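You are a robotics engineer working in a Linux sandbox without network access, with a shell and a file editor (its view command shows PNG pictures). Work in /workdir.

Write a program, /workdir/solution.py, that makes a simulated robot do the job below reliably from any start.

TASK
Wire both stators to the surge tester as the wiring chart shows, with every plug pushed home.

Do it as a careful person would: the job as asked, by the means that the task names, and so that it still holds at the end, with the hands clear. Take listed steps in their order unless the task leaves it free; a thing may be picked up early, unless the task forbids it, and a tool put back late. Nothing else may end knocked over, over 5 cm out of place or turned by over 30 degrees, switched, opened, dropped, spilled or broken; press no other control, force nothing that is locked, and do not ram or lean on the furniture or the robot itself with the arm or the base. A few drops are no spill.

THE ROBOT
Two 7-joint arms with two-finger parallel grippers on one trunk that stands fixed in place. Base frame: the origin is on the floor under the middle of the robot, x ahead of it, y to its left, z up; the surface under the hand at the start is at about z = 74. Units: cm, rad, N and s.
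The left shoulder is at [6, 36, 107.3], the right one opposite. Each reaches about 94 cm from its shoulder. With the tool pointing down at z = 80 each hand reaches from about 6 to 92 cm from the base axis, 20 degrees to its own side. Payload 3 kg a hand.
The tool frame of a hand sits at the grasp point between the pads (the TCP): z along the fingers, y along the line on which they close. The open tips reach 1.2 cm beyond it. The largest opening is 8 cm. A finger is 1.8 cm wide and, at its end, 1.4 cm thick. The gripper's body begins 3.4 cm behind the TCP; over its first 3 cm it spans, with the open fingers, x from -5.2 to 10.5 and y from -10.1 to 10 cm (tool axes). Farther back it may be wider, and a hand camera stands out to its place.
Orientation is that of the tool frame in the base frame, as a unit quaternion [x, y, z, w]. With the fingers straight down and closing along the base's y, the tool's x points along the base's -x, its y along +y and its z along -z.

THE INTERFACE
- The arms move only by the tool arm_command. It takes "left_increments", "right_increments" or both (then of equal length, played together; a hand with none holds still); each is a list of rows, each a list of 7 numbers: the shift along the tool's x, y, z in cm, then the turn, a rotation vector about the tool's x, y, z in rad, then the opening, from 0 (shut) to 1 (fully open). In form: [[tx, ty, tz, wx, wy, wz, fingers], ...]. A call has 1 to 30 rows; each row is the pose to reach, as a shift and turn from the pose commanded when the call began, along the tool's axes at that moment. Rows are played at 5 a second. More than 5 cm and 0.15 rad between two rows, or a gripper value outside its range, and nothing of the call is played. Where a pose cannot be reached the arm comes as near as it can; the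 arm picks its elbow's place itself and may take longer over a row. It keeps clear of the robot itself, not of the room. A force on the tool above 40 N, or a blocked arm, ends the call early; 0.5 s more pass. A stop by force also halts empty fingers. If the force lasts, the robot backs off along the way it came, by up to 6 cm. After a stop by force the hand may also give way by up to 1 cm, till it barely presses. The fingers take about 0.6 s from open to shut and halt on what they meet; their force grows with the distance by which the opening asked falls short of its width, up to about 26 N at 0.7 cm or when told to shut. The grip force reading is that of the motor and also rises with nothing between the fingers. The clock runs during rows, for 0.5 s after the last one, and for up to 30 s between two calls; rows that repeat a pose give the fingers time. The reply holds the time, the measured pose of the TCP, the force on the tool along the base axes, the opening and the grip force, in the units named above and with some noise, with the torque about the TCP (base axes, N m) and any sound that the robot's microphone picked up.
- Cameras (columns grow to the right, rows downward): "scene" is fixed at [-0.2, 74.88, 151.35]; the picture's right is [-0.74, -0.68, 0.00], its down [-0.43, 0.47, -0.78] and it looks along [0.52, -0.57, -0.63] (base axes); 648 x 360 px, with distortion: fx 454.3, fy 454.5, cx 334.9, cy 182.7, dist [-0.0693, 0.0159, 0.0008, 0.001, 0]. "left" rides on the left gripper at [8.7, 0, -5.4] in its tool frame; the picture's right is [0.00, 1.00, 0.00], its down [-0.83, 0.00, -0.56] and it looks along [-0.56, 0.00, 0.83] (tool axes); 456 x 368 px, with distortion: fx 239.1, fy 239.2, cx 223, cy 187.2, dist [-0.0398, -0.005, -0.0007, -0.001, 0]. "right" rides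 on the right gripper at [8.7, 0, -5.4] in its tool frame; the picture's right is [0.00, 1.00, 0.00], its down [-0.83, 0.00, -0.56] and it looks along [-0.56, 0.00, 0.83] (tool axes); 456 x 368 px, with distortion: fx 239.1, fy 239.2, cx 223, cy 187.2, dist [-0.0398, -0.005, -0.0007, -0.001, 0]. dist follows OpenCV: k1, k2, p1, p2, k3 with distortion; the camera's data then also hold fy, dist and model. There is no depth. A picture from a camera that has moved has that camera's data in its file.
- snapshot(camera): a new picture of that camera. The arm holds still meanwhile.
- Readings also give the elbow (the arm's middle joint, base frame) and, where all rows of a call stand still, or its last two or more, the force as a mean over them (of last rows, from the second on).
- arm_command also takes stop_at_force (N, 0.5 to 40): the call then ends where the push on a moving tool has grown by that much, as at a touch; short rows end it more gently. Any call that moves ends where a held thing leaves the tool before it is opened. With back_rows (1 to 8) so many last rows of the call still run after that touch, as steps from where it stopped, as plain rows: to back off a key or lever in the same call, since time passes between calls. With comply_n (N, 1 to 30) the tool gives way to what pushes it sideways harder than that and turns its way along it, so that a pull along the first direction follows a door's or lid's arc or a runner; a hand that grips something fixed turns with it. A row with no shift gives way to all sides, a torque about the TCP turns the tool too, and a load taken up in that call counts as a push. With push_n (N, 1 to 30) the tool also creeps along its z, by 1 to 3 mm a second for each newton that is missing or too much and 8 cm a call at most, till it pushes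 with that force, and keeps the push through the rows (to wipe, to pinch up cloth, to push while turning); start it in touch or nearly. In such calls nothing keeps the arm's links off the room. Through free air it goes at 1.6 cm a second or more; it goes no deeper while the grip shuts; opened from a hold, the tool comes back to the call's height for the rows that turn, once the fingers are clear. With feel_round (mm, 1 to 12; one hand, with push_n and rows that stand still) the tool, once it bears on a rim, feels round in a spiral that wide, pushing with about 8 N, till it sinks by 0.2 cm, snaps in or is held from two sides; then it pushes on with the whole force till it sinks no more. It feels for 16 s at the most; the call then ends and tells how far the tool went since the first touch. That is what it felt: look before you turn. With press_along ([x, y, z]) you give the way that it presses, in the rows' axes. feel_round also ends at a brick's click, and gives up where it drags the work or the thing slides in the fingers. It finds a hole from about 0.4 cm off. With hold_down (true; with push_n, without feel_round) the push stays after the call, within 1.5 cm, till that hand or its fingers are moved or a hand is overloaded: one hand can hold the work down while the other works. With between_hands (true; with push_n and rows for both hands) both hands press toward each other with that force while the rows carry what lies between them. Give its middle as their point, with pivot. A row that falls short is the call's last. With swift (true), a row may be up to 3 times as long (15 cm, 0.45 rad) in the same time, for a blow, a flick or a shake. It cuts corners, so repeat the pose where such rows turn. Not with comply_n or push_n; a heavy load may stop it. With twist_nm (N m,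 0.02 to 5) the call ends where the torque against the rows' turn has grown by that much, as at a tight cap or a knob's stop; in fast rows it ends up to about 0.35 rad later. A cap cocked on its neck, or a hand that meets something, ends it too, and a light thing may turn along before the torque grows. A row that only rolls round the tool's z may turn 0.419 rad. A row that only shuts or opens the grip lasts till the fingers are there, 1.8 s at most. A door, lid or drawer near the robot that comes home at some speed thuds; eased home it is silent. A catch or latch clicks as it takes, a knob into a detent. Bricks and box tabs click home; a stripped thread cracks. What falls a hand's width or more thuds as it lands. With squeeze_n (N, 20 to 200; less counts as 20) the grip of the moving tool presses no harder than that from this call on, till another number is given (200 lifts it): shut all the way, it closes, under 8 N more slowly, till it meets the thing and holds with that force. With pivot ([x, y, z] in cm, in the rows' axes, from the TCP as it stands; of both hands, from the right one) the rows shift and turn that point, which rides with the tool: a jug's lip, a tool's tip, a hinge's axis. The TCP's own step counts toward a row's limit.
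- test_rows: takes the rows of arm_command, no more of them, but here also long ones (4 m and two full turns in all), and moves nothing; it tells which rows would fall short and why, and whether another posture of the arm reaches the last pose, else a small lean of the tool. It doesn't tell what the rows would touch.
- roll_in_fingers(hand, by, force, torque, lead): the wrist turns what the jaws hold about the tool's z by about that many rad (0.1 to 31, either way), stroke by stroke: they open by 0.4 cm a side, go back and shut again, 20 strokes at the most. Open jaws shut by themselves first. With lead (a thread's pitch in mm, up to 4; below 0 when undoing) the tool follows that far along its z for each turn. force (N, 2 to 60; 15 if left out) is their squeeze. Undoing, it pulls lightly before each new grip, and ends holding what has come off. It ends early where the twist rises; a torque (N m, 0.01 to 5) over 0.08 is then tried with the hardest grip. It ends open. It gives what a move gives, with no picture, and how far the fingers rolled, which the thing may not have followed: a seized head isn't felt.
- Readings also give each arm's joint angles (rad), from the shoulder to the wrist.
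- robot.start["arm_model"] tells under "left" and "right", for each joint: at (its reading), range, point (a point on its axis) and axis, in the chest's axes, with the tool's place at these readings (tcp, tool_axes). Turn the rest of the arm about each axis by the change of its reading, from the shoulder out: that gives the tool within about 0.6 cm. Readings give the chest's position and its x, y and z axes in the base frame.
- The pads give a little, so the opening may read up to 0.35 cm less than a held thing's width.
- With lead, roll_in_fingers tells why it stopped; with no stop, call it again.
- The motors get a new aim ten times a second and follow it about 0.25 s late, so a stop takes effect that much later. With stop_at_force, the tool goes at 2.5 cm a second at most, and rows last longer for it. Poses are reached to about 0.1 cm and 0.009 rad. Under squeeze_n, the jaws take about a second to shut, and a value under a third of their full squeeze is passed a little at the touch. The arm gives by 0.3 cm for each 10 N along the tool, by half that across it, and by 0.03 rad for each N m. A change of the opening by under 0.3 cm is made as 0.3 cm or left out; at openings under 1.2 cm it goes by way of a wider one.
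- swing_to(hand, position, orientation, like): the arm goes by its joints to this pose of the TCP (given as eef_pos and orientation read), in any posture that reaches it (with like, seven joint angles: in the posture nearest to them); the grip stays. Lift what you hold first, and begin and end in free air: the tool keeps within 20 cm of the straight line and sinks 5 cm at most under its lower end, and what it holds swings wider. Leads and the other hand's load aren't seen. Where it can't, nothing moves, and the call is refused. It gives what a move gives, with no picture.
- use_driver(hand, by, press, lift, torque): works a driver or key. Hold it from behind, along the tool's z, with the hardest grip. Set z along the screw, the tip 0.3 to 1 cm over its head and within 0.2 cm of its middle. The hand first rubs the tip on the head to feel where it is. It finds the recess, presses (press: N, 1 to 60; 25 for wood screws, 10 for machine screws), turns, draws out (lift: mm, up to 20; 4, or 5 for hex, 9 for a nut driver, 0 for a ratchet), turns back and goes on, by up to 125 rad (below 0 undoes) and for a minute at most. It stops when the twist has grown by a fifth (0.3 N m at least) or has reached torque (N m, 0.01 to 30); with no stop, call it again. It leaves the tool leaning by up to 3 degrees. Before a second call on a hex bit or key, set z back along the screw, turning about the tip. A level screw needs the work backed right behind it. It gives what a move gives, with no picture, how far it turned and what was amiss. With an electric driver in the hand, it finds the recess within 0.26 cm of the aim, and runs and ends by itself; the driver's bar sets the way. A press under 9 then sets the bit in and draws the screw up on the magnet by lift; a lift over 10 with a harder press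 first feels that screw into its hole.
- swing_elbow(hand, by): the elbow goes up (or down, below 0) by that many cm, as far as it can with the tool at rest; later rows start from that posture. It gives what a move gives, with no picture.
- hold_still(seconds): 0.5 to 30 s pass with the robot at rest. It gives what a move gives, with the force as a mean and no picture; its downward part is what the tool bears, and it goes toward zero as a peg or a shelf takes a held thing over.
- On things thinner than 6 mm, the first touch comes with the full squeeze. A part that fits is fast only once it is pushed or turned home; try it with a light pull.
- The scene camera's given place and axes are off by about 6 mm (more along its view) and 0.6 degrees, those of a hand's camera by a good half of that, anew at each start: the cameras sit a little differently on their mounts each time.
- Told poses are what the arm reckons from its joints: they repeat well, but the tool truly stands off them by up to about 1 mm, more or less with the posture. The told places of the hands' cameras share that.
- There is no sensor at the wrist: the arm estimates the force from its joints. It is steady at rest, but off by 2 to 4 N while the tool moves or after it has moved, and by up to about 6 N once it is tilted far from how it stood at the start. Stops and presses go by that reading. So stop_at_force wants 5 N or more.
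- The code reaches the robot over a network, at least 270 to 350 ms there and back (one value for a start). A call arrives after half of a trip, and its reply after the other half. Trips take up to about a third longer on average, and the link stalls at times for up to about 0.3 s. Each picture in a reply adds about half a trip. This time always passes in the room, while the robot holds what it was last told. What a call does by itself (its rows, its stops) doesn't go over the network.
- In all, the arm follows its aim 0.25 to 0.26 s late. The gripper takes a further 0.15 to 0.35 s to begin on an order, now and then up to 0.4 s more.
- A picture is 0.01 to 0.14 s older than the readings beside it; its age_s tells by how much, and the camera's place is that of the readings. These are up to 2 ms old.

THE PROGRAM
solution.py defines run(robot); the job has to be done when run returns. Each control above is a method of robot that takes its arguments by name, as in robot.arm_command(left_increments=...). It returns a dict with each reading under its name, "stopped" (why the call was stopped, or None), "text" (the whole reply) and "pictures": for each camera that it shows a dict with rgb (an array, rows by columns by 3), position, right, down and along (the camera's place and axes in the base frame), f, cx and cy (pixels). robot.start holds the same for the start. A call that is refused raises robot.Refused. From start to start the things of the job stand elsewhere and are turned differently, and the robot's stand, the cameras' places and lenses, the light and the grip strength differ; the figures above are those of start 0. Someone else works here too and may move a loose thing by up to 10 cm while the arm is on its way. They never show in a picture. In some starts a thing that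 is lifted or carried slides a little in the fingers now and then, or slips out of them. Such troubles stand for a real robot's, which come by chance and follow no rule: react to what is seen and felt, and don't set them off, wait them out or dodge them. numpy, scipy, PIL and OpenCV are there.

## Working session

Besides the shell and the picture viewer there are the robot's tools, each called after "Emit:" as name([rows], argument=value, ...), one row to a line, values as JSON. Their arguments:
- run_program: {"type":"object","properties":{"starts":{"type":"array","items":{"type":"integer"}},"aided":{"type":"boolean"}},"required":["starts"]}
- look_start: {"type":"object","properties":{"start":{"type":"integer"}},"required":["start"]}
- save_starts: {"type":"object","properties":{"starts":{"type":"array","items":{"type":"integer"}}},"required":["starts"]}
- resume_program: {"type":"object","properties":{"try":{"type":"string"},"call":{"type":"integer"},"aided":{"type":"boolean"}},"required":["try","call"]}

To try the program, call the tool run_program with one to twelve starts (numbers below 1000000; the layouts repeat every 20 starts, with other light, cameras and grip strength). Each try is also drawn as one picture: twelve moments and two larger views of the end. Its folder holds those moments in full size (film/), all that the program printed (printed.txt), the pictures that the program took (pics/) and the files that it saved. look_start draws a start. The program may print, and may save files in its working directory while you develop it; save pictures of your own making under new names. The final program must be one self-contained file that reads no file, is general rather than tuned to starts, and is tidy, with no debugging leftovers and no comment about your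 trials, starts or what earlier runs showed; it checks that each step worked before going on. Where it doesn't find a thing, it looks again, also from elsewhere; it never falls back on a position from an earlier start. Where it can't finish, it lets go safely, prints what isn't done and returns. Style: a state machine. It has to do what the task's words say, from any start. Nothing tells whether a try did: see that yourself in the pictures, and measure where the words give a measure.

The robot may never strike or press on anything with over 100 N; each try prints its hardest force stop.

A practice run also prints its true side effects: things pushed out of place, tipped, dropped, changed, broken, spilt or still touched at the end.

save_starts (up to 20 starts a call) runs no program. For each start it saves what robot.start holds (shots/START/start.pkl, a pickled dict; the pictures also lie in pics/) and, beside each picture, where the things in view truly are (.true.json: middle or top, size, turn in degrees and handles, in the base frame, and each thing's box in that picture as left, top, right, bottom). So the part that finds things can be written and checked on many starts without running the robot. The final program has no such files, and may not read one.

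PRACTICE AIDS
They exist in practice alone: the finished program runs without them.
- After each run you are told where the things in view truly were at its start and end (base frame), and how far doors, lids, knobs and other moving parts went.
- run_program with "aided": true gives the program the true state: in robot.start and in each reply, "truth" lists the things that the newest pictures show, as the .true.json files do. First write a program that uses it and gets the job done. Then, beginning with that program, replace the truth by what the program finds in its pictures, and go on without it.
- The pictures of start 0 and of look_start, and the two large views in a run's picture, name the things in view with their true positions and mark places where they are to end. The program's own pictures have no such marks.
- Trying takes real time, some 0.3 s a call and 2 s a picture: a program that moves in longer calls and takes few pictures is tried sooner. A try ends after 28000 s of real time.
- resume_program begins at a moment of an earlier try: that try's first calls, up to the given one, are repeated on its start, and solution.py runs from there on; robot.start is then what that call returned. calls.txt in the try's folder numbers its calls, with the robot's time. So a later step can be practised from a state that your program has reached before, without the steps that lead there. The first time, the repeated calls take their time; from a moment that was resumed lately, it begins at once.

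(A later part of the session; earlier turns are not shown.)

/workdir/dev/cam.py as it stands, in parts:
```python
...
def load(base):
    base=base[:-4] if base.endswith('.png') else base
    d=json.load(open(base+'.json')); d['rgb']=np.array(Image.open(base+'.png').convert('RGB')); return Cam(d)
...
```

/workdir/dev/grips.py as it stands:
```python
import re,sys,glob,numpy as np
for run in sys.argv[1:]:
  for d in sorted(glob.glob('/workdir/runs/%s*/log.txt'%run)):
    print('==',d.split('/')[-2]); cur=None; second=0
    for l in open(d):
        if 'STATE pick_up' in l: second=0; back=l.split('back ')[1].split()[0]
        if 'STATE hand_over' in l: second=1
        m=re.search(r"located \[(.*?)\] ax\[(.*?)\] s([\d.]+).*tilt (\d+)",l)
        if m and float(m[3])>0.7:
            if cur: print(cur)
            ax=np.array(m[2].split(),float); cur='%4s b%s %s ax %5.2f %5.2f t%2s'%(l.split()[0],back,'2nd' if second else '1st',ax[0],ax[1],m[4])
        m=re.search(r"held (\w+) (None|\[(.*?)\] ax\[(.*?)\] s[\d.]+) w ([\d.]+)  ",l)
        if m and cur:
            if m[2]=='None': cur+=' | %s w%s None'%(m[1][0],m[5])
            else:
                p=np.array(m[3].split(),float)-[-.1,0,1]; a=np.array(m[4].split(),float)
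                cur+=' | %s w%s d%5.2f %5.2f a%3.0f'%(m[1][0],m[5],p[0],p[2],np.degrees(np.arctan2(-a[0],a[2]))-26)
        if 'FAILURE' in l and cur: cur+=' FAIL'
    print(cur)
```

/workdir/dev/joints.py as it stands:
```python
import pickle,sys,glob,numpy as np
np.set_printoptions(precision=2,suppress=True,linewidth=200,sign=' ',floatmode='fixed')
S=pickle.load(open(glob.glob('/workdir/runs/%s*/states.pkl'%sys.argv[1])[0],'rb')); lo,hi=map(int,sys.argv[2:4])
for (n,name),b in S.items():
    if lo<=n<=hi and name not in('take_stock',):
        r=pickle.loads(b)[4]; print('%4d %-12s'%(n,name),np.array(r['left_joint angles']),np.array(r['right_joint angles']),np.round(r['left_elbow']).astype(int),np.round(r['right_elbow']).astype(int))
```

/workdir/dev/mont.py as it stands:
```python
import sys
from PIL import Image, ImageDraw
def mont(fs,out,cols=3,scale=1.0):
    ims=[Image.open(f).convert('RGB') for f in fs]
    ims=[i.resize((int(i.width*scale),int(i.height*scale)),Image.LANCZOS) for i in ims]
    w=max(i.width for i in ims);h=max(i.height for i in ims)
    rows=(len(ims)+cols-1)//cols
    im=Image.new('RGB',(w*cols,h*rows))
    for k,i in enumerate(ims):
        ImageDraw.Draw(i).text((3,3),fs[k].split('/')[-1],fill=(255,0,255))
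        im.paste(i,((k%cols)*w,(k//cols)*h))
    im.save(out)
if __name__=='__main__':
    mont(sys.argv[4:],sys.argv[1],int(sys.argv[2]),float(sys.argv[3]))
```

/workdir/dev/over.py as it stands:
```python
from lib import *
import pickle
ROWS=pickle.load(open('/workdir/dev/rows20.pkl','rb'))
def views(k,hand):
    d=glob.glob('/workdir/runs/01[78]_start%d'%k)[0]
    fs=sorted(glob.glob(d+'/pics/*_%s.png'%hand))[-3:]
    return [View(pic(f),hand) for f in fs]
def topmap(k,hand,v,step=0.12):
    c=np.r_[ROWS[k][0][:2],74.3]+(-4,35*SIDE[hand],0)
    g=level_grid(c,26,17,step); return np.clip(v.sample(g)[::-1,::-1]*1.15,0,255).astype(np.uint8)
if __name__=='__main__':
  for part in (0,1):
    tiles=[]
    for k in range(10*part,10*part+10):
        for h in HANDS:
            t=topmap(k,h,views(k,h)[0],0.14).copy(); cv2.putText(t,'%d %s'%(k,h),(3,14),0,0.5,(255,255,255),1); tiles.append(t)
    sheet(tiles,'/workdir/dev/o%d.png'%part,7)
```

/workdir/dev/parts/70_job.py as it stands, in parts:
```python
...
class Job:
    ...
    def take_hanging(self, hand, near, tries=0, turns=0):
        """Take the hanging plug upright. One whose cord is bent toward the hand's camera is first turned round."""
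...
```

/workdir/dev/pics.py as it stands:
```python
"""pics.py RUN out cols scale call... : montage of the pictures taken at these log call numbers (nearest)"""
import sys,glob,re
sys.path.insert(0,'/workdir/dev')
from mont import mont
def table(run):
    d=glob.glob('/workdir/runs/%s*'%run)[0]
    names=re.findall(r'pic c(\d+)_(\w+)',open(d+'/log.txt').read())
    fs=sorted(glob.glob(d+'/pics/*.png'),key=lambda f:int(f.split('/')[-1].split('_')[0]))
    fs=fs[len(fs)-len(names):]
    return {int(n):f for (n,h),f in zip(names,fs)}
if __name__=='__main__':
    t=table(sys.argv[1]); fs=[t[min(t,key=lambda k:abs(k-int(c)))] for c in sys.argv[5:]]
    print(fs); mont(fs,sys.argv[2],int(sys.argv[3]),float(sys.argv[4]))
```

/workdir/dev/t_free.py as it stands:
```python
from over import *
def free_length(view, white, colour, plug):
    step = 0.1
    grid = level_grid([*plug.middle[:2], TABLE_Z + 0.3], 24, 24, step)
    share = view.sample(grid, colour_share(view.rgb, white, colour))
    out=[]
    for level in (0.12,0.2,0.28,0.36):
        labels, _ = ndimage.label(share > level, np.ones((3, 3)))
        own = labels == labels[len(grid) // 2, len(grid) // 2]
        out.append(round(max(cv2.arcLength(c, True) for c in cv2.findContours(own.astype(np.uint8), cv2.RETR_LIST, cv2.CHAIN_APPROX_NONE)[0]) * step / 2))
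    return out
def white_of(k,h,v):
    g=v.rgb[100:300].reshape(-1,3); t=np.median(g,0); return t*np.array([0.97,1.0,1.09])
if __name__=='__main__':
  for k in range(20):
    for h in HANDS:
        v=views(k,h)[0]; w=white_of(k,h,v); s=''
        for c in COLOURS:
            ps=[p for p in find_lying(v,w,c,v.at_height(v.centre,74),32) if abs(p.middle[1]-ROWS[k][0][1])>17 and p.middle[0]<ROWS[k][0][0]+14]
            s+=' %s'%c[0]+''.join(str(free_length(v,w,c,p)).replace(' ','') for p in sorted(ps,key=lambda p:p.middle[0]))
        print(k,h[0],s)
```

```bash
cd /workdir/dev; python3 joints.py 020_start20 420 1200 | grep -E "choose_lead|take_hanging|hand_over"; python3 joints.py 020_start31 0 1200 | grep -E "choose_lead"; python3 grips.py 020 021 022
```

```text
 423 take_hanging [-0.33 -1.06  0.96  2.89  0.50  0.47 -2.63] [-1.96  0.10  2.32  1.75  1.36  1.19 -1.63] [-16  21 127] [ 13 -36 139]
 438 hand_over    [-1.40 -0.45  2.02  2.10  0.26  0.49 -2.63] [-1.96  0.10  2.32  1.75  1.36  1.19 -1.63] [  10   18  134] [ 12 -36 139]
 441 take_hanging [-0.90 -0.14  1.45  1.59 -0.11  1.18 -2.54] [-1.75  0.06  2.48  2.43 -2.02  0.81 -0.73] [  10   28  139] [ 12 -32 139]
 499 choose_lead  [-0.25 -0.50  0.71  2.67  0.29  0.48 -2.90] [-2.20  1.25  2.31  2.86 -1.09  1.17 -2.34] [ -2  28 138] [ -6 -62 122]
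 509 take_hanging [-0.87 -0.13  1.08  1.74  1.54  1.36 -1.64] [-1.93  0.85  2.56  2.78 -1.33  1.14 -1.42] [  11   31  139] [  4 -56 133]
 529 hand_over    [-0.86 -0.14  1.08  1.74  1.54  1.36 -1.64] [-1.62 -0.25  2.24  2.17 -0.05  0.41 -2.58] [  11   31  139] [ 13 -23 137]
 532 take_hanging [-0.88 -1.50  1.69  2.33  1.95  0.20 -3.50] [-1.36  0.02  2.03  1.58 -0.31  1.21 -2.42] [ -8   6 108] [ 13 -32 139]
 590 choose_lead  [-0.01 -0.84  0.39  2.91  0.27  0.66 -3.01] [-0.24 -0.57  0.36  2.81  0.36  0.43 -3.33] [-12  33 134] [ -4 -31 138]
 600 take_hanging [-0.17 -0.92  0.73  2.91  0.00  0.42 -2.30] [-0.51 -0.09  0.77  1.75  1.48  1.31 -1.64] [-14  27 131] [ 12 -32 139]
 613 hand_over    [-1.51 -0.36  2.12  2.14 -0.03  0.43 -2.37] [-0.51 -0.09  0.76  1.75  1.48  1.31 -1.64] [  12   20  135] [ 12 -32 139]
 616 take_hanging [-0.99  0.07  1.70  1.58 -0.38  1.23 -2.38] [-1.03 -0.84  1.90  2.46  1.02 -0.43 -2.97] [  14   33  139] [  0 -10 127]
 681 choose_lead  [-0.19 -0.37  0.77  2.54  0.02  0.52 -2.57] [-0.24 -0.91  0.21  3.01  0.40  0.53 -3.50] [   1   29  139] [-13 -30 133]
 691 take_hanging [-0.09 -0.86  0.61  2.90 -0.23  0.43 -2.14] [-0.65 -0.10  0.89  1.75  1.50  1.33 -1.64] [-13  29 133] [ 11 -32 139]
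 706 hand_over    [-0.38  0.35  1.05  2.11 -0.87  0.63 -2.05] [-0.65 -0.10  0.89  1.75  1.50  1.33 -1.64] [  22   35  136] [ 11 -32 139]
 709 take_hanging [-0.48 -0.02  1.12  1.59 -0.26  1.20 -2.45] [-0.88 -1.51  1.69  2.33  1.95  0.20 -3.51] [  12   31  139] [ -8  -6 108]
 786 choose_lead  [-0.13 -0.52  0.40  2.73  0.21  0.53 -3.04] [-0.16 -0.89  0.37  2.93  0.33  0.71 -3.22] [ -2  32 139] [-13 -30 133]
  30 choose_lead  [ 0.10  0.20  0.01  1.97 -2.73  0.24 -0.36] [ 0.48  0.39 -0.29  1.76 -0.40  1.14 -1.17] [  20   35  137] [ 24 -29 134]
 120 choose_lead  [-0.07 -0.31  0.13  2.57  0.02  0.46 -3.09] [-1.61 -0.21  1.93  2.17  0.11  0.50 -2.86] [   4   35  140] [ 14 -27 138]
 196 choose_lead  [-0.60 -0.41  0.76  2.54  0.41  0.55 -3.27] [-0.97  0.01  1.18  2.26 -0.23  0.46 -2.75] [   3   27  139] [ 14 -34 139]
 298 choose_lead  [-0.84  0.06  1.11  2.23 -0.36  0.46 -2.60] [-0.39 -0.35  0.43  2.60  0.31  0.43 -3.35] [  15   35  139] [  4 -31 140]
 384 choose_lead  [-1.76  0.63  2.04  2.47 -1.03  0.79 -2.20] [-1.80  0.08  1.88  2.29 -0.23  0.48 -2.89] [  10   53  135] [ 14 -38 139]
 468 choose_lead  [-1.71  0.51  2.07  2.43 -0.90  0.77 -2.19] [-0.69 -0.07  0.65  2.37  0.13  0.34 -3.29] [  12   49  137] [ 12 -35 139]
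 558 choose_lead  [-0.35 -0.04  0.94  2.24 -0.37  0.62 -2.28] [-1.93  0.12  1.81  2.28 -0.11  0.53 -3.19] [  11   31  139] [ 13 -40 139]
 651 choose_lead  [-1.40 -0.14  1.53  2.26  0.19  0.49 -3.13] [-1.92  0.65  2.05  2.50 -0.99  0.75 -2.36] [  14   31  139] [  7 -54 135]
== 020_start20
  46 b0.3 1st ax  0.01  0.03 t 2
  53 b0.3 1st ax -0.00  0.03 t 2 | l w1.14 d-0.18  0.24 a -1
  68 b0.3 2nd ax  0.09 -0.39 t24 | r w1.14 d 0.19  0.04 a -7
 125 b0.3 1st ax -0.01 -0.02 t 1 | r w1.14 d 0.53  0.04 a -0 | r w1.11 d 0.28  0.32 a -2
 150 b0.3 2nd ax  0.10  0.33 t20 | l w1.14 d 0.31 -0.11 a -3
 227 b0.3 1st ax  0.01 -0.04 t 3 | r w1.17 d 0.31  0.00 a -1
 243 b0.3 2nd ax -0.13  0.44 t27 | l w1.14 d 0.02  0.38 a -2
 334 b0.3 1st ax  0.03 -0.05 t 4 | r w1.17 d 0.14  0.01 a -0
 352 b0.3 2nd ax -0.14  0.38 t24 | l w1.14 d-0.03  0.15 a -4
 433 b0.3 1st ax -0.01  0.07 t 4 | l w1.14 d 0.18  0.00 a -3
 449 b0.3 2nd ax -0.18 -0.43 t28 | r w1.11 d-0.13  0.14 a -3
 524 b0.3 1st ax  0.01 -0.03 t 2 | r w1.14 d 0.17  0.00 a  0
 540 b0.3 2nd ax  0.02  0.40 t23 | l w1.17 d 0.32 -0.11 a -3
 608 b0.3 1st ax  0.03  0.08 t 5 | l w1.14 d 0.18  0.01 a -3
 624 b0.3 2nd ax -0.08 -0.37 t22 | r w1.14 d-0.22 -0.19 a  5
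 701 b0.3 1st ax -0.03  0.06 t 4 | l w1.14 d 0.30  0.05 a -0
 717 b0.3 2nd ax  0.20 -0.31 t21 | r w1.14 d-0.11  0.19 a -6
== 020_start25
  46 b0.3 1st ax -0.04  0.06 t 4 | l w1.13 d-0.07 -0.06 a -2
  63 b0.3 2nd ax  0.08 -0.41 t24 | r w1.13 d 0.24 -0.04 a -6
 130 b0.3 1st ax  0.01 -0.07 t 4 | r w1.13 d-0.31 -0.02 a -2
 148 b0.3 2nd ax -0.11  0.41 t25 | l w1.13 d 0.01 -0.02 a -4
 210 b0.3 1st ax -0.02  0.09 t 5 | l w1.13 d 0.03 -0.09 a -4
 228 b0.3 2nd ax -0.13 -0.46 t29 | r w1.13 d 0.28 -0.17 a  1 | l w1.22 d 0.58  0.46 a  4 FAIL
 309 b0.3 1st ax  0.02  0.05 t 3 | l w1.13 d 0.21  0.22 a -1
 327 b0.3 2nd ax -0.17 -0.40 t26 | r w1.13 d 0.07 -0.16 a -1
 388 b0.3 1st ax  0.01 -0.06 t 3 | r w1.13 d-0.14 -0.03 a -2
 404 b0.3 2nd ax -0.15  0.48 t30 | l w1.13 d 0.59  0.19 a  2 | l w1.16 d 0.69  0.11 a  9 | l w1.07 None FAIL
 429 b0.3 2nd ax -0.16  0.36 t23
 436 b0.3 2nd ax  0.20  0.28 t20 | l w1.13 d 0.12 -0.75 a  0 | l w1.13 d-0.30  0.01 a -4
 508 b0.3 1st ax -0.04  0.06 t 4 | l w1.13 d-0.04 -0.06 a -0
 527 b0.3 2nd ax  0.14 -0.36 t23 | r w1.13 d 0.01 -0.07 a -5
 591 b0.3 1st ax -0.06 -0.07 t 5 | r w1.13 d-0.05 -0.09 a -3
 607 b0.3 2nd ax  0.05  0.48 t29 | l w1.13 d 0.28 -0.03 a -7 | l w1.13 d-0.41 -0.01 a -7 | l w1.13 d 0.29 -0.11 a 10 FAIL
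 631 b0.3 2nd ax  0.04  0.36 t21 | l w1.16 d 0.29 -0.24 a -4 FAIL FAIL FAIL FAIL FAIL FAIL FAIL FAIL FAIL FAIL FAIL FAIL FAIL FAIL FAIL FAIL FAIL FAIL FAIL FAIL
== 020_start30
  50 b0.3 1st ax -0.03  0.03 t 2 | l w1.13 d 0.09  0.16 a -3
  66 b0.3 2nd ax  0.12 -0.38 t24 | r w1.1 d 0.16  0.05 a -2
 127 b0.3 1st ax  0.05 -0.02 t 3 | r w1.22 d 0.26  0.55 a  2 FAIL
 139 b0.3 1st ax  0.02 -0.05 t 3 | r w1.13 d 0.01 -0.05 a -1
 155 b0.3 2nd ax -0.11  0.41 t25 | l w1.13 d 0.02  0.07 a -2
 213 b0.3 1st ax  0.04 -0.03 t 3 | r w1.13 d-0.22  0.42 a  0
 229 b0.3 2nd ax -0.12  0.39 t24 | l w1.13 d 0.14  0.05 a -0
 288 b6.5 1st ax  0.03 -0.03 t 2 | r w1.13 d-0.07 -0.01 a -2
 304 b6.5 2nd ax  0.29  0.58 t40 | l w1.25 d 0.91  0.00 a -1 FAIL
 316 b6.5 2nd ax  0.30  0.54 t38 | l w1.28 d 0.70 -0.01 a -5 FAIL
 328 b6.5 2nd ax  0.29  0.56 t39 | l w1.25 d 0.89 -0.10 a -5 FAIL
 340 b6.5 2nd ax  0.30  0.54 t38 FAIL FAIL FAIL
 427 b0.3 1st ax -0.01  0.05 t 3 | l w1.13 d 0.18  0.11 a -2
 445 b0.3 2nd ax -0.17 -0.39 t25 | r w1.13 d-0.02  0.00 a -3
 502 b0.3 1st ax  0.06 -0.02 t 3 | r w1.25 d-0.25  0.31 a  3 FAIL
 514 b0.3 1st ax  0.01 -0.04 t 3 | r w1.13 d 0.13 -0.01 a -0
 532 b0.3 2nd ax -0.19  0.38 t25 | l w1.13 d 0.13 -0.15 a -4
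 596 b-0.5 1st ax -0.80 -0.14 t54
 603 b-0.5 1st ax -0.52  0.61 t54
 610 b-0.5 1st ax  0.25  0.79 t56 FAIL
 679 b-0.5 1st ax  0.31  0.70 t50 FAIL
 704 b-0.5 1st ax  0.28  0.73 t52 FAIL
 715 b-0.5 1st ax  0.26  0.76 t54 FAIL
 748 b-0.5 1st ax  0.28  0.73 t51 FAIL
 759 b-0.5 1st ax  0.26  0.75 t53 FAIL
 792 b-0.5 1st ax  0.30  0.71 t50 FAIL
 815 b0.3 1st ax  0.22 -0.38 t26 | l w1.13 d 0.42  0.09 a -4
 831 b0.3 2nd ax -0.56 -0.29 t39
 838 b0.3 2nd ax -0.05 -0.63 t39
 845 b0.3 2nd ax  0.25 -0.41 t29 | r w1.07 d-0.41  1.21 a-13 | r w1.16 None FAIL
 864 b0.3 2nd ax  0.13 -0.61 t39 | r w1.1 d 0.54  0.06 a 24 | r w1.1 None FAIL
 883 b0.3 2nd ax  0.05 -0.50 t30 | r w1.19 d 0.24 -0.02 a 14 | r w1.16 d 0.27 -0.03 a 15 | r w1.13 d 0.07  0.31 a 15 FAIL
 907 b0.3 2nd ax  0.04 -0.48 t29 | r w1.1 d-0.09  0.20 a 15 | r w1.13 d 0.12 -0.15 a 14 | r w1.13 d 0.04  0.22 a 15 FAIL
 931 b0.3 2nd ax  0.03 -0.45 t27 | r w1.13 d 0.17  0.02 a 14 | r w1.19 d-0.10  0.01 a 12 | r w1.16 d 0.11  0.02 a 13 FAIL
 955 b0.3 2nd ax  0.02 -0.46 t28 | r w1.13 d 0.14 -0.11 a 15 | r w1.19 d 0.23  0.01 a 15 | r w1.1 d 0.13  0.23 a 14 FAIL
 979 b0.3 2nd ax  0.02 -0.46 t27 FAIL FAIL
1006 b0.3 1st ax  0.25 -0.74 t51 FAIL
1018 b0.3 1st ax  0.25 -0.75 t52 FAIL
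1029 b0.3 1st ax  0.26 -0.75 t52 FAIL
1040 b0.3 1st ax  0.26 -0.75 t52 FAIL
1112 b0.3 1st ax  0.23 -0.72 t49 FAIL
1123 b0.3 1st ax  0.28 -0.73 t51
== 020_start31
  48 b0.3 1st ax  0.07  0.01 t 4 | l w1.22 d 0.64  0.23 a  7 FAIL
  60 b0.3 1st ax  0.02  0.04 t 3 | l w1.14 d-0.16  0.10 a -2
  79 b0.3 2nd ax -0.14 -0.42 t26 | r w1.14 d 0.10 -0.08 a -1
 138 b0.3 1st ax  0.04 -0.03 t 3 | r w1.12 d-0.08  0.23 a  0
 155 b0.3 2nd ax -0.10  0.42 t26 | l w1.14 d 0.21  0.22 a -4
 218 b0.3 1st ax  0.03  0.03 t 2 | l w1.12 d-0.25  0.43 a -1
 237 b0.3 2nd ax -0.17 -0.48 t30 | r w1.14 d 0.62  0.19 a  3 | r w1.09 None FAIL
 256 b0.3 2nd ax -0.16 -0.38 t24 | r w1.14 d 0.35 -0.23 a  0
 314 b0.3 1st ax  0.01  0.03 t 2
 321 b0.3 1st ax -0.01  0.05 t 3 | l w1.14 d 0.18  0.09 a -3
 337 b0.3 2nd ax -0.16 -0.39 t25 | r w1.14 d-0.01 -0.02 a -2
 400 b0.3 1st ax  0.01 -0.02 t 1 | r w1.14 d 0.01  0.31 a  3
 419 b0.3 2nd ax  0.10  0.36 t22 | l w1.15 d 0.26  0.03 a -3 | l w1.14 d 0.07  0.03 a -3
 509 b0.3 2nd ax  0.11 -0.37 t23 | r w1.14 d 0.30  0.03 a -5
 586 b0.3 1st ax  0.00 -0.07 t 4 | r w1.14 d 0.10 -0.16 a -2
 604 b0.3 2nd ax -0.15  0.43 t27 | l w1.15 d 0.28 -0.51 a -0 | l w1.14 d 0.05  0.34 a -2
 669 b0.3 1st ax  0.01 -0.06 t 3 | r w1.14 d-0.14  0.12 a -3
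 687 b0.3 2nd ax -0.10  0.41 t25 | l w1.14 d 0.01  0.05 a -3 FAIL FAIL FAIL FAIL FAIL FAIL FAIL FAIL FAIL FAIL FAIL FAIL FAIL FAIL FAIL FAIL FAIL FAIL FAIL FAIL
== 021_start20
  71 b0.3 2nd ax -0.14 -0.30 t19
  78 b0.3 2nd ax  0.18 -0.31 t21 | r w1.14 d 0.56 -0.20 a -3 FAIL
  92 b0.3 2nd ax  0.18 -0.25 t18 FAIL
 103 b0.3 2nd ax  0.19 -0.24 t18 FAIL
 114 b0.3 2nd ax  0.19 -0.24 t18 FAIL
 125 b0.3 2nd ax  0.19 -0.24 t18 FAIL
 136 b0.3 2nd ax  0.18 -0.24 t18 FAIL FAIL
== 022_start30
  67 b0.3 2nd ax -0.16 -0.29 t19
  74 b0.3 2nd ax  0.15 -0.31 t20 | r w1.13 d 0.13  0.05 a -3
```

```bash
cd /workdir/dev; cut -c1-260 ../runs/021_start20/log.txt | head -60; python3 - <<'E'
import pickle
S=pickle.load(open('/workdir/runs/021_start20/states.pkl','rb'))
for k,b in list(S.items())[2:4]:
    print(k); print(pickle.loads(b)[4]['text'])
E
```

```text
59 0 STATE hand_over (0, 0, 'red')
62 131    feel right [-0. -0. -3.] False at [ 53.04  -4.98 100.36] F [0.  0.2 3. ]
63 133    grip right 7 -> 7.02 0.0 [ 53.03  -4.98 100.33] F [-0.5 -1.   1.5]
63 133 STATE take_hanging (0, 0, 'red')
65 135    pic c065_right
65 135    hanging [ 59.18  -0.34 100.51] ax[-0.05 -0.25 -0.97] s0.98 ('centre', array([ 59.16,  -0.45, 100.13]), ([59.2, -0.4, 100.0], 19))
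67 138    pic c067_right
67 138    hanging [ 58.81  -0.62 100.54] ax[-0.05 -0.26 -0.97] s0.98 ('centre', array([ 58.79,  -0.73, 100.16]), ([59.0, -0.6, 100.0], 19))
69 140    pic c069_right
69 140    hanging [ 58.88  -0.6  100.49] ax[-0.06 -0.26 -0.96] s0.98 ('centre', array([ 58.86,  -0.71, 100.1 ]), ([59.0, -0.6, 100.0], 19))
71 143    pic c071_right
71 143    hanging [ 58.89  -0.62 100.53] ax[-0.13 -0.28 -0.95] s0.95 ('centre', array([ 58.84,  -0.73, 100.15]), ([59.0, -0.6, 100.0], 19))
71 143    located [ 58.94  -0.57 100.45] ax[-0.14 -0.3  -0.94] s0.87 ('centre', array([ 58.88,  -0.69, 100.07]), 'tilt 19', ([59.0, -0.6, 100.0], 19))
74 149    pic c074_right
74 149    hanging [ 61.     0.97 100.07] ax[ 0.17 -0.31 -0.94] s0.97 ('centre', array([61.07,  0.84, 99.69]), ([60.7, 0.8, 100.0], 21))
76 151    pic c076_right
76 151    hanging [ 60.93   0.95 100.13] ax[ 0.18 -0.3  -0.94] s0.96 ('centre', array([61.  ,  0.83, 99.76]), ([60.7, 0.8, 100.0], 21))
78 154    pic c078_right
78 154    hanging [ 60.6    0.85 100.5 ] ax[ 0.18 -0.3  -0.94] s0.92 ('centre', array([ 60.67,   0.73, 100.12]), ([60.7, 0.8, 100.0], 21))
78 154    located [ 60.65   0.89 100.43] ax[ 0.18 -0.31 -0.94] s0.87 ('centre', array([ 60.72,   0.77, 100.06]), 'tilt 21', ([60.7, 0.8, 100.0], 21))
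80 158    pic c080_right
80 158    hanging [ 60.84   0.92 100.8 ] ax[ 0.18 -0.3  -0.94] s0.73 ('centre', array([ 60.91,   0.8 , 100.43]), ([60.7, 0.8, 100.0], 21))
81 160    grip right 0 -> 1.14 33.7 [ 60.42   0.29 101.03] F [-0.9 -0.1  0. ]
82 160    pic c082_right
82 160    held right [0.46 0.03 0.8 ] ax[-0.4  -0.03  0.92] s0.84 w 1.14  ('centre', array([ 61.21,   0.56, 100.16]), 'tilt 6', ([61.1, 0.5, 99.9], 7))
84 166    STOPPED stopped in row 11 (right hand): the force on the tool changed by as much as was asked; the 5
84 166    feel right [-0.   -0.   -2.65] True at [60.7   0.32 99.14] F [0.7 2.  1.4]
85 167    grip right 7 -> 7.02 0.1 [60.69  0.32 99.09] F [0.5 1.8 1.4]
86 170    FAILURE the hanging plug could not be gripped
86 170 STATE take_hanging (0, 0, 'red') 1 1
88 172    pic c088_right
88 172    hanging [60.87  1.51 99.24] ax[ 0.14 -0.27 -0.95] s0.97 ('centre', array([60.93,  1.4 , 98.86]), ([60.5, 1.3, 99.3], 18))
90 175    pic c090_right
90 175    hanging [60.83  1.51 99.22] ax[ 0.14 -0.27 -0.95] s0.97 ('centre', array([60.89,  1.41, 98.84]), ([60.4, 1.3, 99.3], 18))
92 178    pic c092_right
92 178    hanging [60.36  1.34 99.76] ax[ 0.17 -0.26 -0.95] s0.91 ('centre', array([60.43,  1.23, 99.38]), ([60.5, 1.3, 99.3], 18))
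92 178    located [60.41  1.39 99.7 ] ax[ 0.18 -0.25 -0.95] s0.89 ('centre', array([60.48,  1.29, 99.32]), 'tilt 18', ([60.5, 1.3, 99.3], 18))
93 180    SHORT right [-1.28 -6.46 -0.  ] 0 deg goal [ 60.19   0.77 100.43] [-2.194, -0.454, 2.608, 1.646, -2.857, -0.574, -0.056] t: 180.1 left_eef_pos: [58.02, 2.05, 131.12] left_orientation: [0.845, 0.485, 0.193, -0.115] left_contact_force: [-1.1, -0.9, 2.5
94 180    pic c094_right
94 180    hanging [60.38  1.33 99.72] ax[ 0.19 -0.27 -0.94] s0.88 ('centre', array([60.46,  1.23, 99.35]), ([60.5, 1.3, 99.3], 18))
95 182    grip right 0 -> 0.0 23.6 [ 58.89  -5.67 100.45] F [0.  0.  0.8]
96 184    grip right 7 -> 7.05 0.0 [ 58.89  -5.67 100.45] F [0.  0.  0.8]
97 185    SHORT right [ 6.91  2.8  -0.95] 0 deg goal [ 51.6   -7.52 101.43] [-2.157, -0.457, 2.588, 1.646, -2.859, -0.569, -0.033] t: 185.3 left_eef_pos: [58.02, 2.08, 131.15] left_orientation: [0.845, 0.485, 0.193, -0.114] left_contact_force: [-1.8, -0.6, 3.4
97 185    FAILURE the hanging plug could not be gripped
97 185 STATE take_hanging (0, 0, 'red') 2 1
99 188    pic c099_right
99 188    hanging [60.9   1.38 99.08] ax[ 0.15 -0.26 -0.95] s0.96 ('centre', array([60.96,  1.28, 98.7 ]), ([60.5, 1.3, 99.3], 18))
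101 190    pic c101_right
101 190    hanging [60.83  1.36 99.17] ax[ 0.16 -0.25 -0.95] s0.95 ('centre', array([60.9 ,  1.26, 98.78]), ([60.5, 1.3, 99.3], 18))
103 193    pic c103_right
103 193    hanging [60.37  1.33 99.74] ax[ 0.17 -0.26 -0.95] s0.92 ('centre', array([60.44,  1.23, 99.36]), ([60.5, 1.3, 99.3], 18))
103 193    located [60.33  1.29 99.78] ax[ 0.19 -0.24 -0.95] s0.85 ('centre', array([60.41,  1.19, 99.39]), 'tilt 18', ([60.5, 1.3, 99.3], 18))
104 195    SHORT right [-1.16 -6.49 -0.16] 0 deg goal [ 60.15   0.66 100.52] [-2.255, -0.443, 2.669, 1.646, -2.857, -0.574, -0.112] t: 195.3 left_eef_pos: [58.03, 2.06, 131.13] left_orientation: [0.845, 0.485, 0.193, -0.114] left_contact_force: [-1.2, -1.6, 2.
105 195    pic c105_right
105 195    hanging [60.43  1.33 99.74] ax[ 0.19 -0.27 -0.94] s0.89 ('centre', array([60.51,  1.23, 99.36]), ([60.5, 1.3, 99.3], 18))
106 198    grip right 0 -> 0.0 23.7 [ 58.98  -5.81 100.39] F [-0.4  0.1 -0.6]
107 200    grip right 7 -> 6.99 0.0 [ 58.98  -5.81 100.39] F [-0.4  0.1 -0.6]
108 201    SHORT right [ 6.73  2.93 -1.07] 1 deg goal [ 52.01  -7.86 101.52] [-2.225, -0.449, 2.651, 1.641, -2.857, -0.569, -0.093] t: 200.7 left_eef_pos: [58.01, 2.06, 131.15] left_orientation: [0.845, 0.485, 0.193, -0.113] left_contact_force: [-1.7, -1.5, 1.
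108 201    FAILURE the hanging plug could not be gripped
108 201 STATE take_hanging (0, 0, 'red') 3 1
(86, 'take_hanging')
t: 170.0
left_eef_pos: [58.01, 2.05, 131.13]
left_orientation: [0.845, 0.485, 0.194, -0.115]
left_contact_force: [-0.4, -0.4, 1.9]
left_mean force: [-0.65, -0.49, 2.37]
left_ft_torque: [0.0, -0.13, -0.19]
left_gripper_width: 1.11
left_grip_force: 33.8
left_joint angles: [0.763, 0.358, -0.033, 1.0, -0.45, 1.855, -1.482]
left_elbow: [19.81, 23.21, 133.98]
right_eef_pos: [51.96, -7.65, 102.21]
right_orientation: [0.962, 0.172, 0.211, -0.035]
right_contact_force: [1.5, 0.2, 0.9]
right_mean force: [1.06, 0.53, 0.65]
right_ft_torque: [-0.11, 0.13, -0.16]
right_gripper_width: 7.02
right_grip_force: 0.2
right_joint angles: [-1.777, 0.143, 2.313, 2.459, -0.48, 0.389, -2.569]
right_elbow: [12.21, -36.19, 139.4]
right joints allow a turn about the tool's z of: [4.712, -1.396]
chest position: [0.01, 0.01, 107.29]
chest axes: [[1.0, 0.0, 0.0], [0.0, 1.0, 0.0], [0.0, 0.0, 1.0]]
(97, 'take_hanging')
t: 185.3
left_eef_pos: [58.02, 2.08, 131.15]
left_orientation: [0.845, 0.485, 0.193, -0.114]
left_contact_force: [-1.8, -0.6, 3.4]
left_ft_torque: [-0.09, -0.17, -0.3]
left_gripper_width: 1.11
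left_grip_force: 34.5
left_joint angles: [0.761, 0.358, -0.033, 1.002, -0.45, 1.855, -1.482]
left_elbow: [19.81, 23.21, 133.98]
right_eef_pos: [58.51, -4.72, 100.48]
right_orientation: [0.946, 0.181, 0.264, -0.051]
right_contact_force: [0.9, 2.3, 0.1]
right_ft_torque: [-0.16, 0.03, -0.42]
right_gripper_width: 7.05
right_grip_force: 0.0
right_joint angles: [-2.157, -0.457, 2.588, 1.646, -2.859, -0.569, -0.033]
right_elbow: [20.81, -21.47, 132.59]
right hand out of reach, approached as far as the arm can: row 1 (row 1: joint 5, 6 at its end (1 is at the shoulder); short by 1.7 cm and 0.0 rad)
right joints allow a turn about the tool's z of: [2.094, -3.491]
chest position: [0.02, 0.02, 107.29]
chest axes: [[1.0, -0.0001, -0.0001], [0.0001, 1.0, -0.0001], [0.0001, 0.0001, 1.0]]
```

```bash
cd /workdir/runs; ls 021_start20 021_start20/film; sed -n 75,95p 021_start20/calls.txt | cut -c1-400
```

```text
021_start20:
calls.txt
film
film.png
log.txt
pics
printed.txt
solution.py
states.pkl

021_start20/film:
00_0s.png
01_24s.png
02_38s.png
03_60s.png
04_81s.png
05_100s.png
06_112s.png
07_140s.png
08_167s.png
09_198s.png
10_221s.png
11_247s.png
75 151.1 s hold_still
76 151.5 s snapshot
77 153.8 s arm_command
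78 154.2 s snapshot
79 157.7 s arm_command
80 158.1 s snapshot
81 160.4 s arm_command
82 160.9 s snapshot
83 162.6 s arm_command
84 165.6 s arm_command
85 167.3 s arm_command
86 170.0 s arm_command
87 172.5 s arm_command
88 172.9 s snapshot
89 174.8 s hold_still
90 175.2 s snapshot
91 177.6 s arm_command
92 177.9 s snapshot
93 180.1 s arm_command
94 180.4 s snapshot
95 182.3 s arm_command
```

```bash
cd /workdir/dev; python3 - <<'E'
import pickle,glob
for d in sorted(glob.glob('/workdir/runs/02[0-2]*/states.pkl')):
    S=pickle.load(open(d,'rb'))
    for k,b in S.items():
        t=pickle.loads(b)[4].get('text','')
        ls=[l for l in t.split('\n') if 'short' in l or 'reach' in l or 'clear' in l]
        if ls: print(d.split('/')[-2],k,ls[0][:260])
E
sed -n '/^59[0-9] /,/^612 /p' ../runs/020_start30/log.txt | cut -c1-200 | head -30; python3 joints.py 020_start30 570 700; cat ../runs/020_start30/calls.txt | sed -n 600,606p
```

```text
020_start30 (108, 'take_stock') left hand out of reach, approached as far as the arm can: row 11 (row 11: the arm would meet the robot's body; short by 0.7 cm and 0.0 rad)
020_start30 (615, 'take_hanging') left hand out of reach, approached as far as the arm can: row 1 (row 1: the arm would meet the other arm; short by 1.7 cm and 0.105 rad)
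020_start30 (684, 'take_hanging') left hand out of reach, approached as far as the arm can: row 1 (row 1: the arm would meet the other arm; short by 2.0 cm and 0.105 rad)
020_start30 (709, 'take_hanging') left hand out of reach, approached as far as the arm can: row 1 (row 1: the arm would meet the other arm; short by 2.1 cm and 0.122 rad)
020_start30 (720, 'take_hanging') left hand out of reach, approached as far as the arm can: row 1 (row 1: the arm would meet the other arm; short by 1.7 cm and 0.105 rad)
020_start30 (753, 'take_hanging') left hand out of reach, approached as far as the arm can: row 1 (row 1: the arm would meet the other arm; short by 2.2 cm and 0.105 rad)
020_start30 (764, 'take_hanging') left hand out of reach, approached as far as the arm can: row 1 (row 1: the arm would meet the other arm; short by 2.2 cm and 0.122 rad)
020_start30 (839, 'take_hanging') left hand out of reach, approached as far as the arm can: row 3 (row 3: the arm is stretched; short by 0.1 cm and 0.07 rad)
020_start30 (858, 'take_hanging') right hand out of reach, approached as far as the arm can: row 6 (row 6: the arm would meet the other arm; short by 1.2 cm and 0.0 rad)
020_start31 (737, 'take_stock') right hand out of reach, approached as far as the arm can: row 2 (row 2: the arm would meet the other arm; short by 2.3 cm and 0.017 rad)
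020_start31 (741, 'take_stock') right hand out of reach, approached as far as the arm can: row 2 (row 2: the arm would meet the other arm; short by 0.9 cm and 0.0 rad)
020_start31 (745, 'take_stock') right hand out of reach, approached as far as the arm can: row 3 (row 3: the arm would meet the other arm; short by 1.7 cm and 0.0 rad)
020_start31 (753, 'take_stock') right hand out of reach, approached as far as the arm can: row 4 (row 4: the arm would meet the other arm; short by 2.0 cm and 0.0 rad)
020_start31 (757, 'take_stock') right hand out of reach, approached as far as the arm can: row 4 (row 4: the arm would meet the other arm; short by 1.2 cm and 0.0 rad)
021_start20 (97, 'take_hanging') right hand out of reach, approached as far as the arm can: row 1 (row 1: joint 5, 6 at its end (1 is at the shoulder); short by 1.7 cm and 0.0 rad)
021_start20 (108, 'take_hanging') right hand out of reach, approached as far as the arm can: row 1 (row 1: joint 5, 6 at its end (1 is at the shoulder); short by 1.8 cm and 0.0 rad)
021_start20 (119, 'take_hanging') right hand out of reach, approached as far as the arm can: row 1 (row 1: joint 5, 6 at its end (1 is at the shoulder); short by 1.9 cm and 0.0 rad)
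021_start20 (130, 'take_hanging') right hand out of reach, approached as far as the arm can: row 1 (row 1: joint 5, 6 at its end (1 is at the shoulder); short by 1.9 cm and 0.017 rad)
021_start20 (141, 'take_hanging') right hand out of reach, approached as far as the arm can: row 1 (row 1: joint 5, 6 at its end (1 is at the shoulder); short by 1.9 cm and 0.017 rad)
021_start20 (141, 'lay_down') right hand out of reach, approached as far as the arm can: row 1 (row 1: joint 5, 6 at its end (1 is at the shoulder); short by 1.9 cm and 0.017 rad)
590 1150 STATE take_hanging (1, 4, 'red')
592 1153    pic c592_left
592 1153    hanging [ 59.73  -0.44 102.11] ax[-0.59 -0.18 -0.79] s0.89 ('centre', array([ 59.5 ,  -0.51, 101.8 ]), ([59.6, -0.6, 101.8], 54))
594 1155    pic c594_left
594 1155    hanging [ 59.72  -0.43 102.12] ax[-0.37 -0.21 -0.91] s0.86 ('centre', array([ 59.58,  -0.52, 101.76]), ([59.6, -0.5, 101.8], 54))
596 1157    pic c596_left
596 1157    hanging [ 59.72  -0.3  102.19] ax[-0.59 -0.28 -0.76] s0.79 ('centre', array([ 59.48,  -0.41, 101.89]), ([59.6, -0.5, 101.8], 54))
596 1157    located [ 59.92  -0.46 102.  ] ax[-0.8  -0.14 -0.58] s0.90 ('centre', array([ 59.6 ,  -0.51, 101.77]), 'tilt 54', ([59.6, -0.5, 101.8], 54))
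597 1161 STATE take_hanging (1, 4, 'red') 0 1
599 1163    pic c599_left
599 1163    hanging [ 60.05  -2.51 102.22] ax[-0.01  0.37 -0.93] s0.89 ('centre', array([ 60.04,  -2.36, 101.85]), ([60.1, -2.4, 101.9], 54))
601 1165    pic c601_left
601 1165    hanging [ 60.13  -2.55 102.16] ax[-0.1   0.42 -0.9 ] s0.89 ('centre', array([ 60.09,  -2.38, 101.8 ]), ([60.1, -2.4, 101.9], 54))
603 1168    pic c603_left
603 1168    hanging [ 60.17  -2.77 102.12] ax[-0.45  0.54 -0.71] s0.92 ('centre', array([ 59.99,  -2.55, 101.83]), ([60.1, -2.6, 101.9], 54))
603 1168    located [ 59.94  -2.5  102.33] ax[-0.52  0.61 -0.59] s0.82 ('centre', array([ 59.73,  -2.25, 102.1 ]), 'tilt 54', ([60.1, -2.6, 101.9], 54))
604 1173 STATE take_hanging (1, 4, 'red') 0 2
605 1174    SHORT left [ 5.21  3.92 -4.15] 27 deg goal [ 46.94   0.5  105.33] [-1.122, -0.361, 1.616, 2.594, -0.48, -0.4, -2.372] t: 1174.0 left_eef_pos: [52.15, 4.42, 101.18] left_orientation: [0.885
606 1174    pic c606_left
606 1174    hanging [ 58.48  -4.02 102.1 ] ax[ 0.32  0.66 -0.68] s0.92 ('centre', array([ 58.61,  -3.76, 101.83]), ([58.7, -3.9, 101.8], 54))
608 1176    pic c608_left
608 1176    hanging [ 58.47  -4.01 102.12] ax[ 0.32  0.67 -0.67] s0.92 ('centre', array([ 58.6 ,  -3.74, 101.85]), ([58.7, -3.9, 101.8], 54))
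609 1178    SHORT left [1.43 1.23 0.05] 0 deg goal [ 50.47   2.99 101.12] [-1.107, -0.367, 1.609, 2.597, -0.475, -0.398, -2.368] t: 1177.9 left_eef_pos: [51.9, 4.22, 101.17] left_orientation: [0.885, 
610 1178    pic c610_left
610 1178    hanging [ 58.25  -3.57 102.47] ax[ 0.46  0.24 -0.85] s0.70 ('centre', array([ 58.44,  -3.48, 102.13]), ([58.7, -3.9, 101.8], 54))
610 1178    located [ 58.47  -4.   102.09] ax[ 0.25  0.79 -0.56] s0.89 ('centre', array([ 58.57,  -3.68, 101.87]), 'tilt 56', ([58.7, -3.9, 101.8], 54))
611 1180    SHORT left [-5.79  7.76 -1.08] 28 deg goal [ 57.7   -3.54 102.26] [-1.107, -0.367, 1.609, 2.597, -0.475, -0.398, -2.368] t: 1179.6 left_eef_pos: [51.91, 4.22, 101.18] left_orientation: [0.
612 1180    pic c612_left
 580 choose_lead  [ 0.09 -1.09  0.31  3.02  0.23  0.85 -2.97] [-0.00 -0.76  0.10  2.94  0.07  0.52 -3.10] [-19  36 129] [-10 -35 136]
 583 pick_up      [-0.98 -0.65  1.36  2.42  0.19  1.04 -1.41] [-0.90 -0.50  1.30  2.42  0.02  1.03 -1.26] [   3   17  134] [  4 -21 136]
 588 hang_up      [-0.98 -0.65  1.36  2.42  0.19  1.04 -1.41] [-2.09 -0.91  2.20  2.21  1.23  0.74 -0.01] [   3   17  134] [ 26 -15 123]
 590 take_hanging [-0.17 -0.92  0.73  2.90  0.00  0.42 -2.29] [-0.39 -0.08  0.66  1.73  1.46  1.29 -1.62] [-14  27 131] [ 11 -33 139]
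 597 take_hanging [-1.07 -0.33  1.54  2.64 -0.48 -0.43 -2.43] [-0.58 -0.45  1.09  1.93  1.53  0.12 -1.15] [   9   23  137] [  1 -24 137]
 604 take_hanging [-1.12 -0.36  1.62  2.59 -0.48 -0.40 -2.37] [-1.23 -1.33  1.08  1.73  0.42  0.83  0.74] [   8   22  137] [  3  -5 119]
 615 take_hanging [-1.11 -0.37  1.61  2.60 -0.47 -0.40 -2.37] [-1.23 -1.33  1.08  1.73  0.42  0.83  0.74] [   8   22  137] [  3  -6 118]
 684 take_hanging [-0.98 -0.38  1.52  2.62 -0.46 -0.38 -2.35] [-1.23 -1.33  1.08  1.73  0.42  0.83  0.74] [   6   22  137] [  3  -6 118]
600 1165.4 s hold_still
601 1165.7 s snapshot
602 1168.0 s arm_command
603 1168.3 s snapshot
604 1173.0 s arm_command
605 1174.0 s arm_command
606 1174.4 s snapshot
```

```bash
cd /workdir/dev; sed -n '/def take_hanging/,/def measure_held/p' parts_020/70_job.py; sed -n '/def hand_over/,/def bring_down/p' parts_020/70_job.py; grep -c "take_hanging.* 0 1" ../runs/020*/log.txt
```

```text
    def take_hanging(self, hand, near, tries=0, turns=0):
        """Take the hanging plug upright. One whose cord is bent toward the hand's camera is first turned round."""
        holder = OTHER[hand]
        plug = self.watch(hand, near)
        if plug is None or tries > 5:
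            self.note_failure("the hanging plug could not be taken")
            return self.lay_down if self.holds(holder) else self.take_stock
        level = turn(np.cross(plug.axis, -UP)) @ plug.axes
        facing = turn(((np.arctan2(level[1, 0], level[0, 0]) + np.pi / 4) % (np.pi / 2) - np.pi / 4) * UP)
        if turns < 2 and (pitch_of(plug, facing) < -6 or tries > 2 + 2 * turns):
            position, axes = self.arms.pose(holder)
            self.arms.move(**{holder: [(position, turn(np.radians(60) * SIDE[holder] * UP) @ axes)]})
            return lambda: self.take_hanging(hand, plug.middle, tries, turns + 1)
        if self.grip_hanging(hand, plug, facing):
            return self.take_stock
        self.note_failure("the hanging plug could not be gripped")
        return lambda: self.take_hanging(hand, plug.middle, tries + 1, turns)

    def grip_hanging(self, hand, plug, facing):
        """Grip a hanging plug, coming from the hand's own side so that the cord passes inside its camera.

        Tells whether it sits well; if not, the hand lets go and draws back."""
        pitch = max(pitch_of(plug, facing), -2)
        aside = np.clip(1.2 - 4 * SIDE[hand] * plug.axis @ facing[:, 1], 0.5, 2)
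        sag = min(2 * (plug.axis @ facing[:, 1]) ** 2, 0.5)

        def at(x, y, z=0):
            axes = facing @ pointing(180, LEAN + pitch)
            return plug.middle - axes @ HELD.middle + facing @ (x, y * SIDE[hand], z - sag), axes

        self.arms.move(step=3, **{hand: [at(-3.7, 7), at(-3, aside + 0.3), at(0, aside)]})
        for _ in range(3):
            seen = find_hanging(self.arms.look(hand), self.white[hand], self.colour, plug.middle, 5, plug.axes)
            error = (seen.middle - plug.middle) @ facing * (1, 1, 0) if seen else np.zeros(3)
            plug = Plug(plug.middle + facing @ error, plug.axes)
            if abs(error[0]) > 0.25 or abs(error[1]) > 1.5:
                self.arms.move(step=1, **{hand: [at(0, aside)]})
            self.arms.grip(hand, 0)
            flat = 1.02 < self.arms.width(hand) <= 1.21
            held = self.holds(hand) and self.measure_held(self.arms.look(hand), HELD)
            if flat and held and sits_near(held, 0.45, 7):
                self.held[hand] = held
                return True
            self.arms.grip(hand, 7)
            if not (flat and held):
                break
            gripped = held.carried_by(*self.arms.pose(hand))
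            plug.middle = gripped.middle - aside * SIDE[hand] * facing[:, 1] + sag * UP
            pitch = max(pitch_of(gripped, facing), -2)
            self.arms.move(step=1, **{hand: [at(0, aside)]})
        self.arms.move(step=3, **{hand: [at(-3, aside), at(-4, 5), at(-11, 5, 1)]})
        return False

    def measure_held(self, view, guess, tip_height=None):
    def hand_over(self):
        """The hand that picked the lead up brings its end beneath the other hand and lets it hang."""
        giver, holder = self.grasp.hand, OTHER[self.grasp.hand]
        side, back = SIDE[giver], self.grasp.back

        def at(x, y, z):
            return HAND_OVER + (x, y * side, z)

        raised, lowered = pointing(-90 * side, -80), pointing(180, 72)
        rolling = axes_along([0.45, -0.5 * side, -0.74], [1, side, 0])
        self.arms.move(step=3, **{
            holder: [(place, UPRIGHT) for place in (at(-4, -5, 10), at(-5, -6, 17), at(-3, -7, 20), at(0, -7, 22), at(0, -5, 25), at(0, -2, 31))],
            giver: [(at(0, 9, 33 - back), raised), (at(0, 13, 20), raised), (at(-2, 13, 14), raised),
                    (at(-6, 10, 11 + back / 2), rolling), (at(-7, 6, 8 + back), lowered), (at(-5, 4, 4 + back), lowered)]})
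        self.arms.grip(giver, 7)
        self.grasp = None
        return lambda: self.take_hanging(giver, at(0, 1, 1))

    def bring_down(self):
../runs/020_start20/log.txt:0
../runs/020_start25/log.txt:0
../runs/020_start30/log.txt:2
../runs/020_start31/log.txt:0
```

```bash
cd /workdir/dev; grep "pic c" ../runs/020_start20/log.txt | tail -4; cat t_opt.py lib.py | head -70; python3 pics.py 020_start20 m.png 2 1.6 $(grep "pic c" ../runs/020_start20/log.txt | tail -4 | cut -d' ' -f1)
```

```text
789 1581    pic c789_left
791 1588    pic c791_left
794 1597    pic c794_right
797 1606    pic c797_right
from over import *
from t_free import white_of
from pics import table
import sys,types
CH=pickle.load(open('/workdir/dev/charts20.pkl','rb'))
W=[(0,0,'red'),(1,4,'red'),(2,1,'yellow'),(3,5,'yellow'),(4,2,'blue'),(5,6,'blue'),(6,3,'green'),(7,7,'green')]
def job_at(run,key):
    S=pickle.load(open(glob.glob('/workdir/runs/%s*/states.pkl'%run)[0],'rb')); d,a,o,m,r=pickle.loads(S[key])
    j=Job(types.SimpleNamespace(start=r)); j.__dict__.update(d); j.arms.mount_error=m; return j
def view_at(run,j,call,hand):
    return View(pic(table(run)[call]),hand,j.arms.mount_error[hand])
if __name__=='__main__':
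  for run,key,calls in (('020_start25',(703,'choose_lead'),(705,706)),('020_start30',(270,'choose_lead'),(272,273))):
    j=job_at(run,key)
    for c,h in zip(calls,HANDS):
        for cost,link,g in j.options(view_at(run,j,c,h)): print(run,h,round(cost,1),link,g.on_cord,round(g.cost,1),g.pose[0],'back %.1f'%np.linalg.norm(g.pose[0]-g.plug.middle))
  j=job_at('020_start25',(706,'pick_up'))
  for c in (708,743):
    v=view_at('020_start25',j,c,'left')
    for p in j.lying_plugs(v,'green',v.at_height(v.centre,74),12):
        g=j.plan_grasp(v,'green',p); print(c,p.middle,g.on_cord,round(g.cost,1),'back %.1f'%np.linalg.norm(g.pose[0]-g.plug.middle))
  j=job_at('020_start30',(341,'take_hanging'))
  for c in (343,347,354,361,374,381,388,298,312):
    v=view_at('020_start30',j,c,'left'); p=find_hanging(v,j.white['left'],'red',np.array([62,0,101.]),5); print(c,p and (p.middle,p.axis,round(p.support,2)))
import glob,json,numpy as np
from PIL import Image, ImageDraw
src=''.join(open(f).read() for f in sorted(glob.glob('/workdir/dev/parts/*.py')))
exec(compile(src,'parts','exec'))
def pic(f):
    f=f[:-4] if f.endswith('.png') else f
    d=json.load(open(f+'.json')); d['rgb']=np.array(Image.open(f+'.png').convert('RGB')); return d
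np.set_printoptions(precision=3,suppress=True,linewidth=160)
def draw_plug(v,plug,size=70,zoom=4):
    c=v.project(plug.middle); x0,y0=int(c[0]-size/2),int(c[1]-size/2)
    im=Image.fromarray(v.rgb.astype(np.uint8)).crop((x0,y0,x0+size,y0+size)).resize((size*zoom,)*2,Image.BICUBIC); d=ImageDraw.Draw(im)
    loc,_=outline(v,plug)
    for p in list(v.project(plug.at(loc)))+[v.project(plug.tip)]:
        x,y=(p[0]-x0+.5)*zoom,(p[1]-y0+.5)*zoom; d.ellipse([x-1,y-1,x+1,y+1],fill=(0,255,255))
    return np.array(im)
def sheet(tiles,out,cols):
    h=max(t.shape[0] for t in tiles); w=max(t.shape[1] for t in tiles)
    o=np.zeros((h*((len(tiles)+cols-1)//cols),w*cols,3),np.uint8)
    for k,t in enumerate(tiles): o[k//cols*h:k//cols*h+t.shape[0],k%cols*w:k%cols*w+t.shape[1]]=t
    Image.fromarray(o).save(out)
ERR0={'left':np.array([-0.032,0.148,0.109,0.0004,0.001,0.003]),'right':np.array([0.051,-0.28,0.533,-0.004,0.002,0.006])}
['/workdir/runs/020_start20/pics/851_left.png', '/workdir/runs/020_start20/pics/853_left.png', '/workdir/runs/020_start20/pics/856_right.png', '/workdir/runs/020_start20/pics/860_right.png']
```

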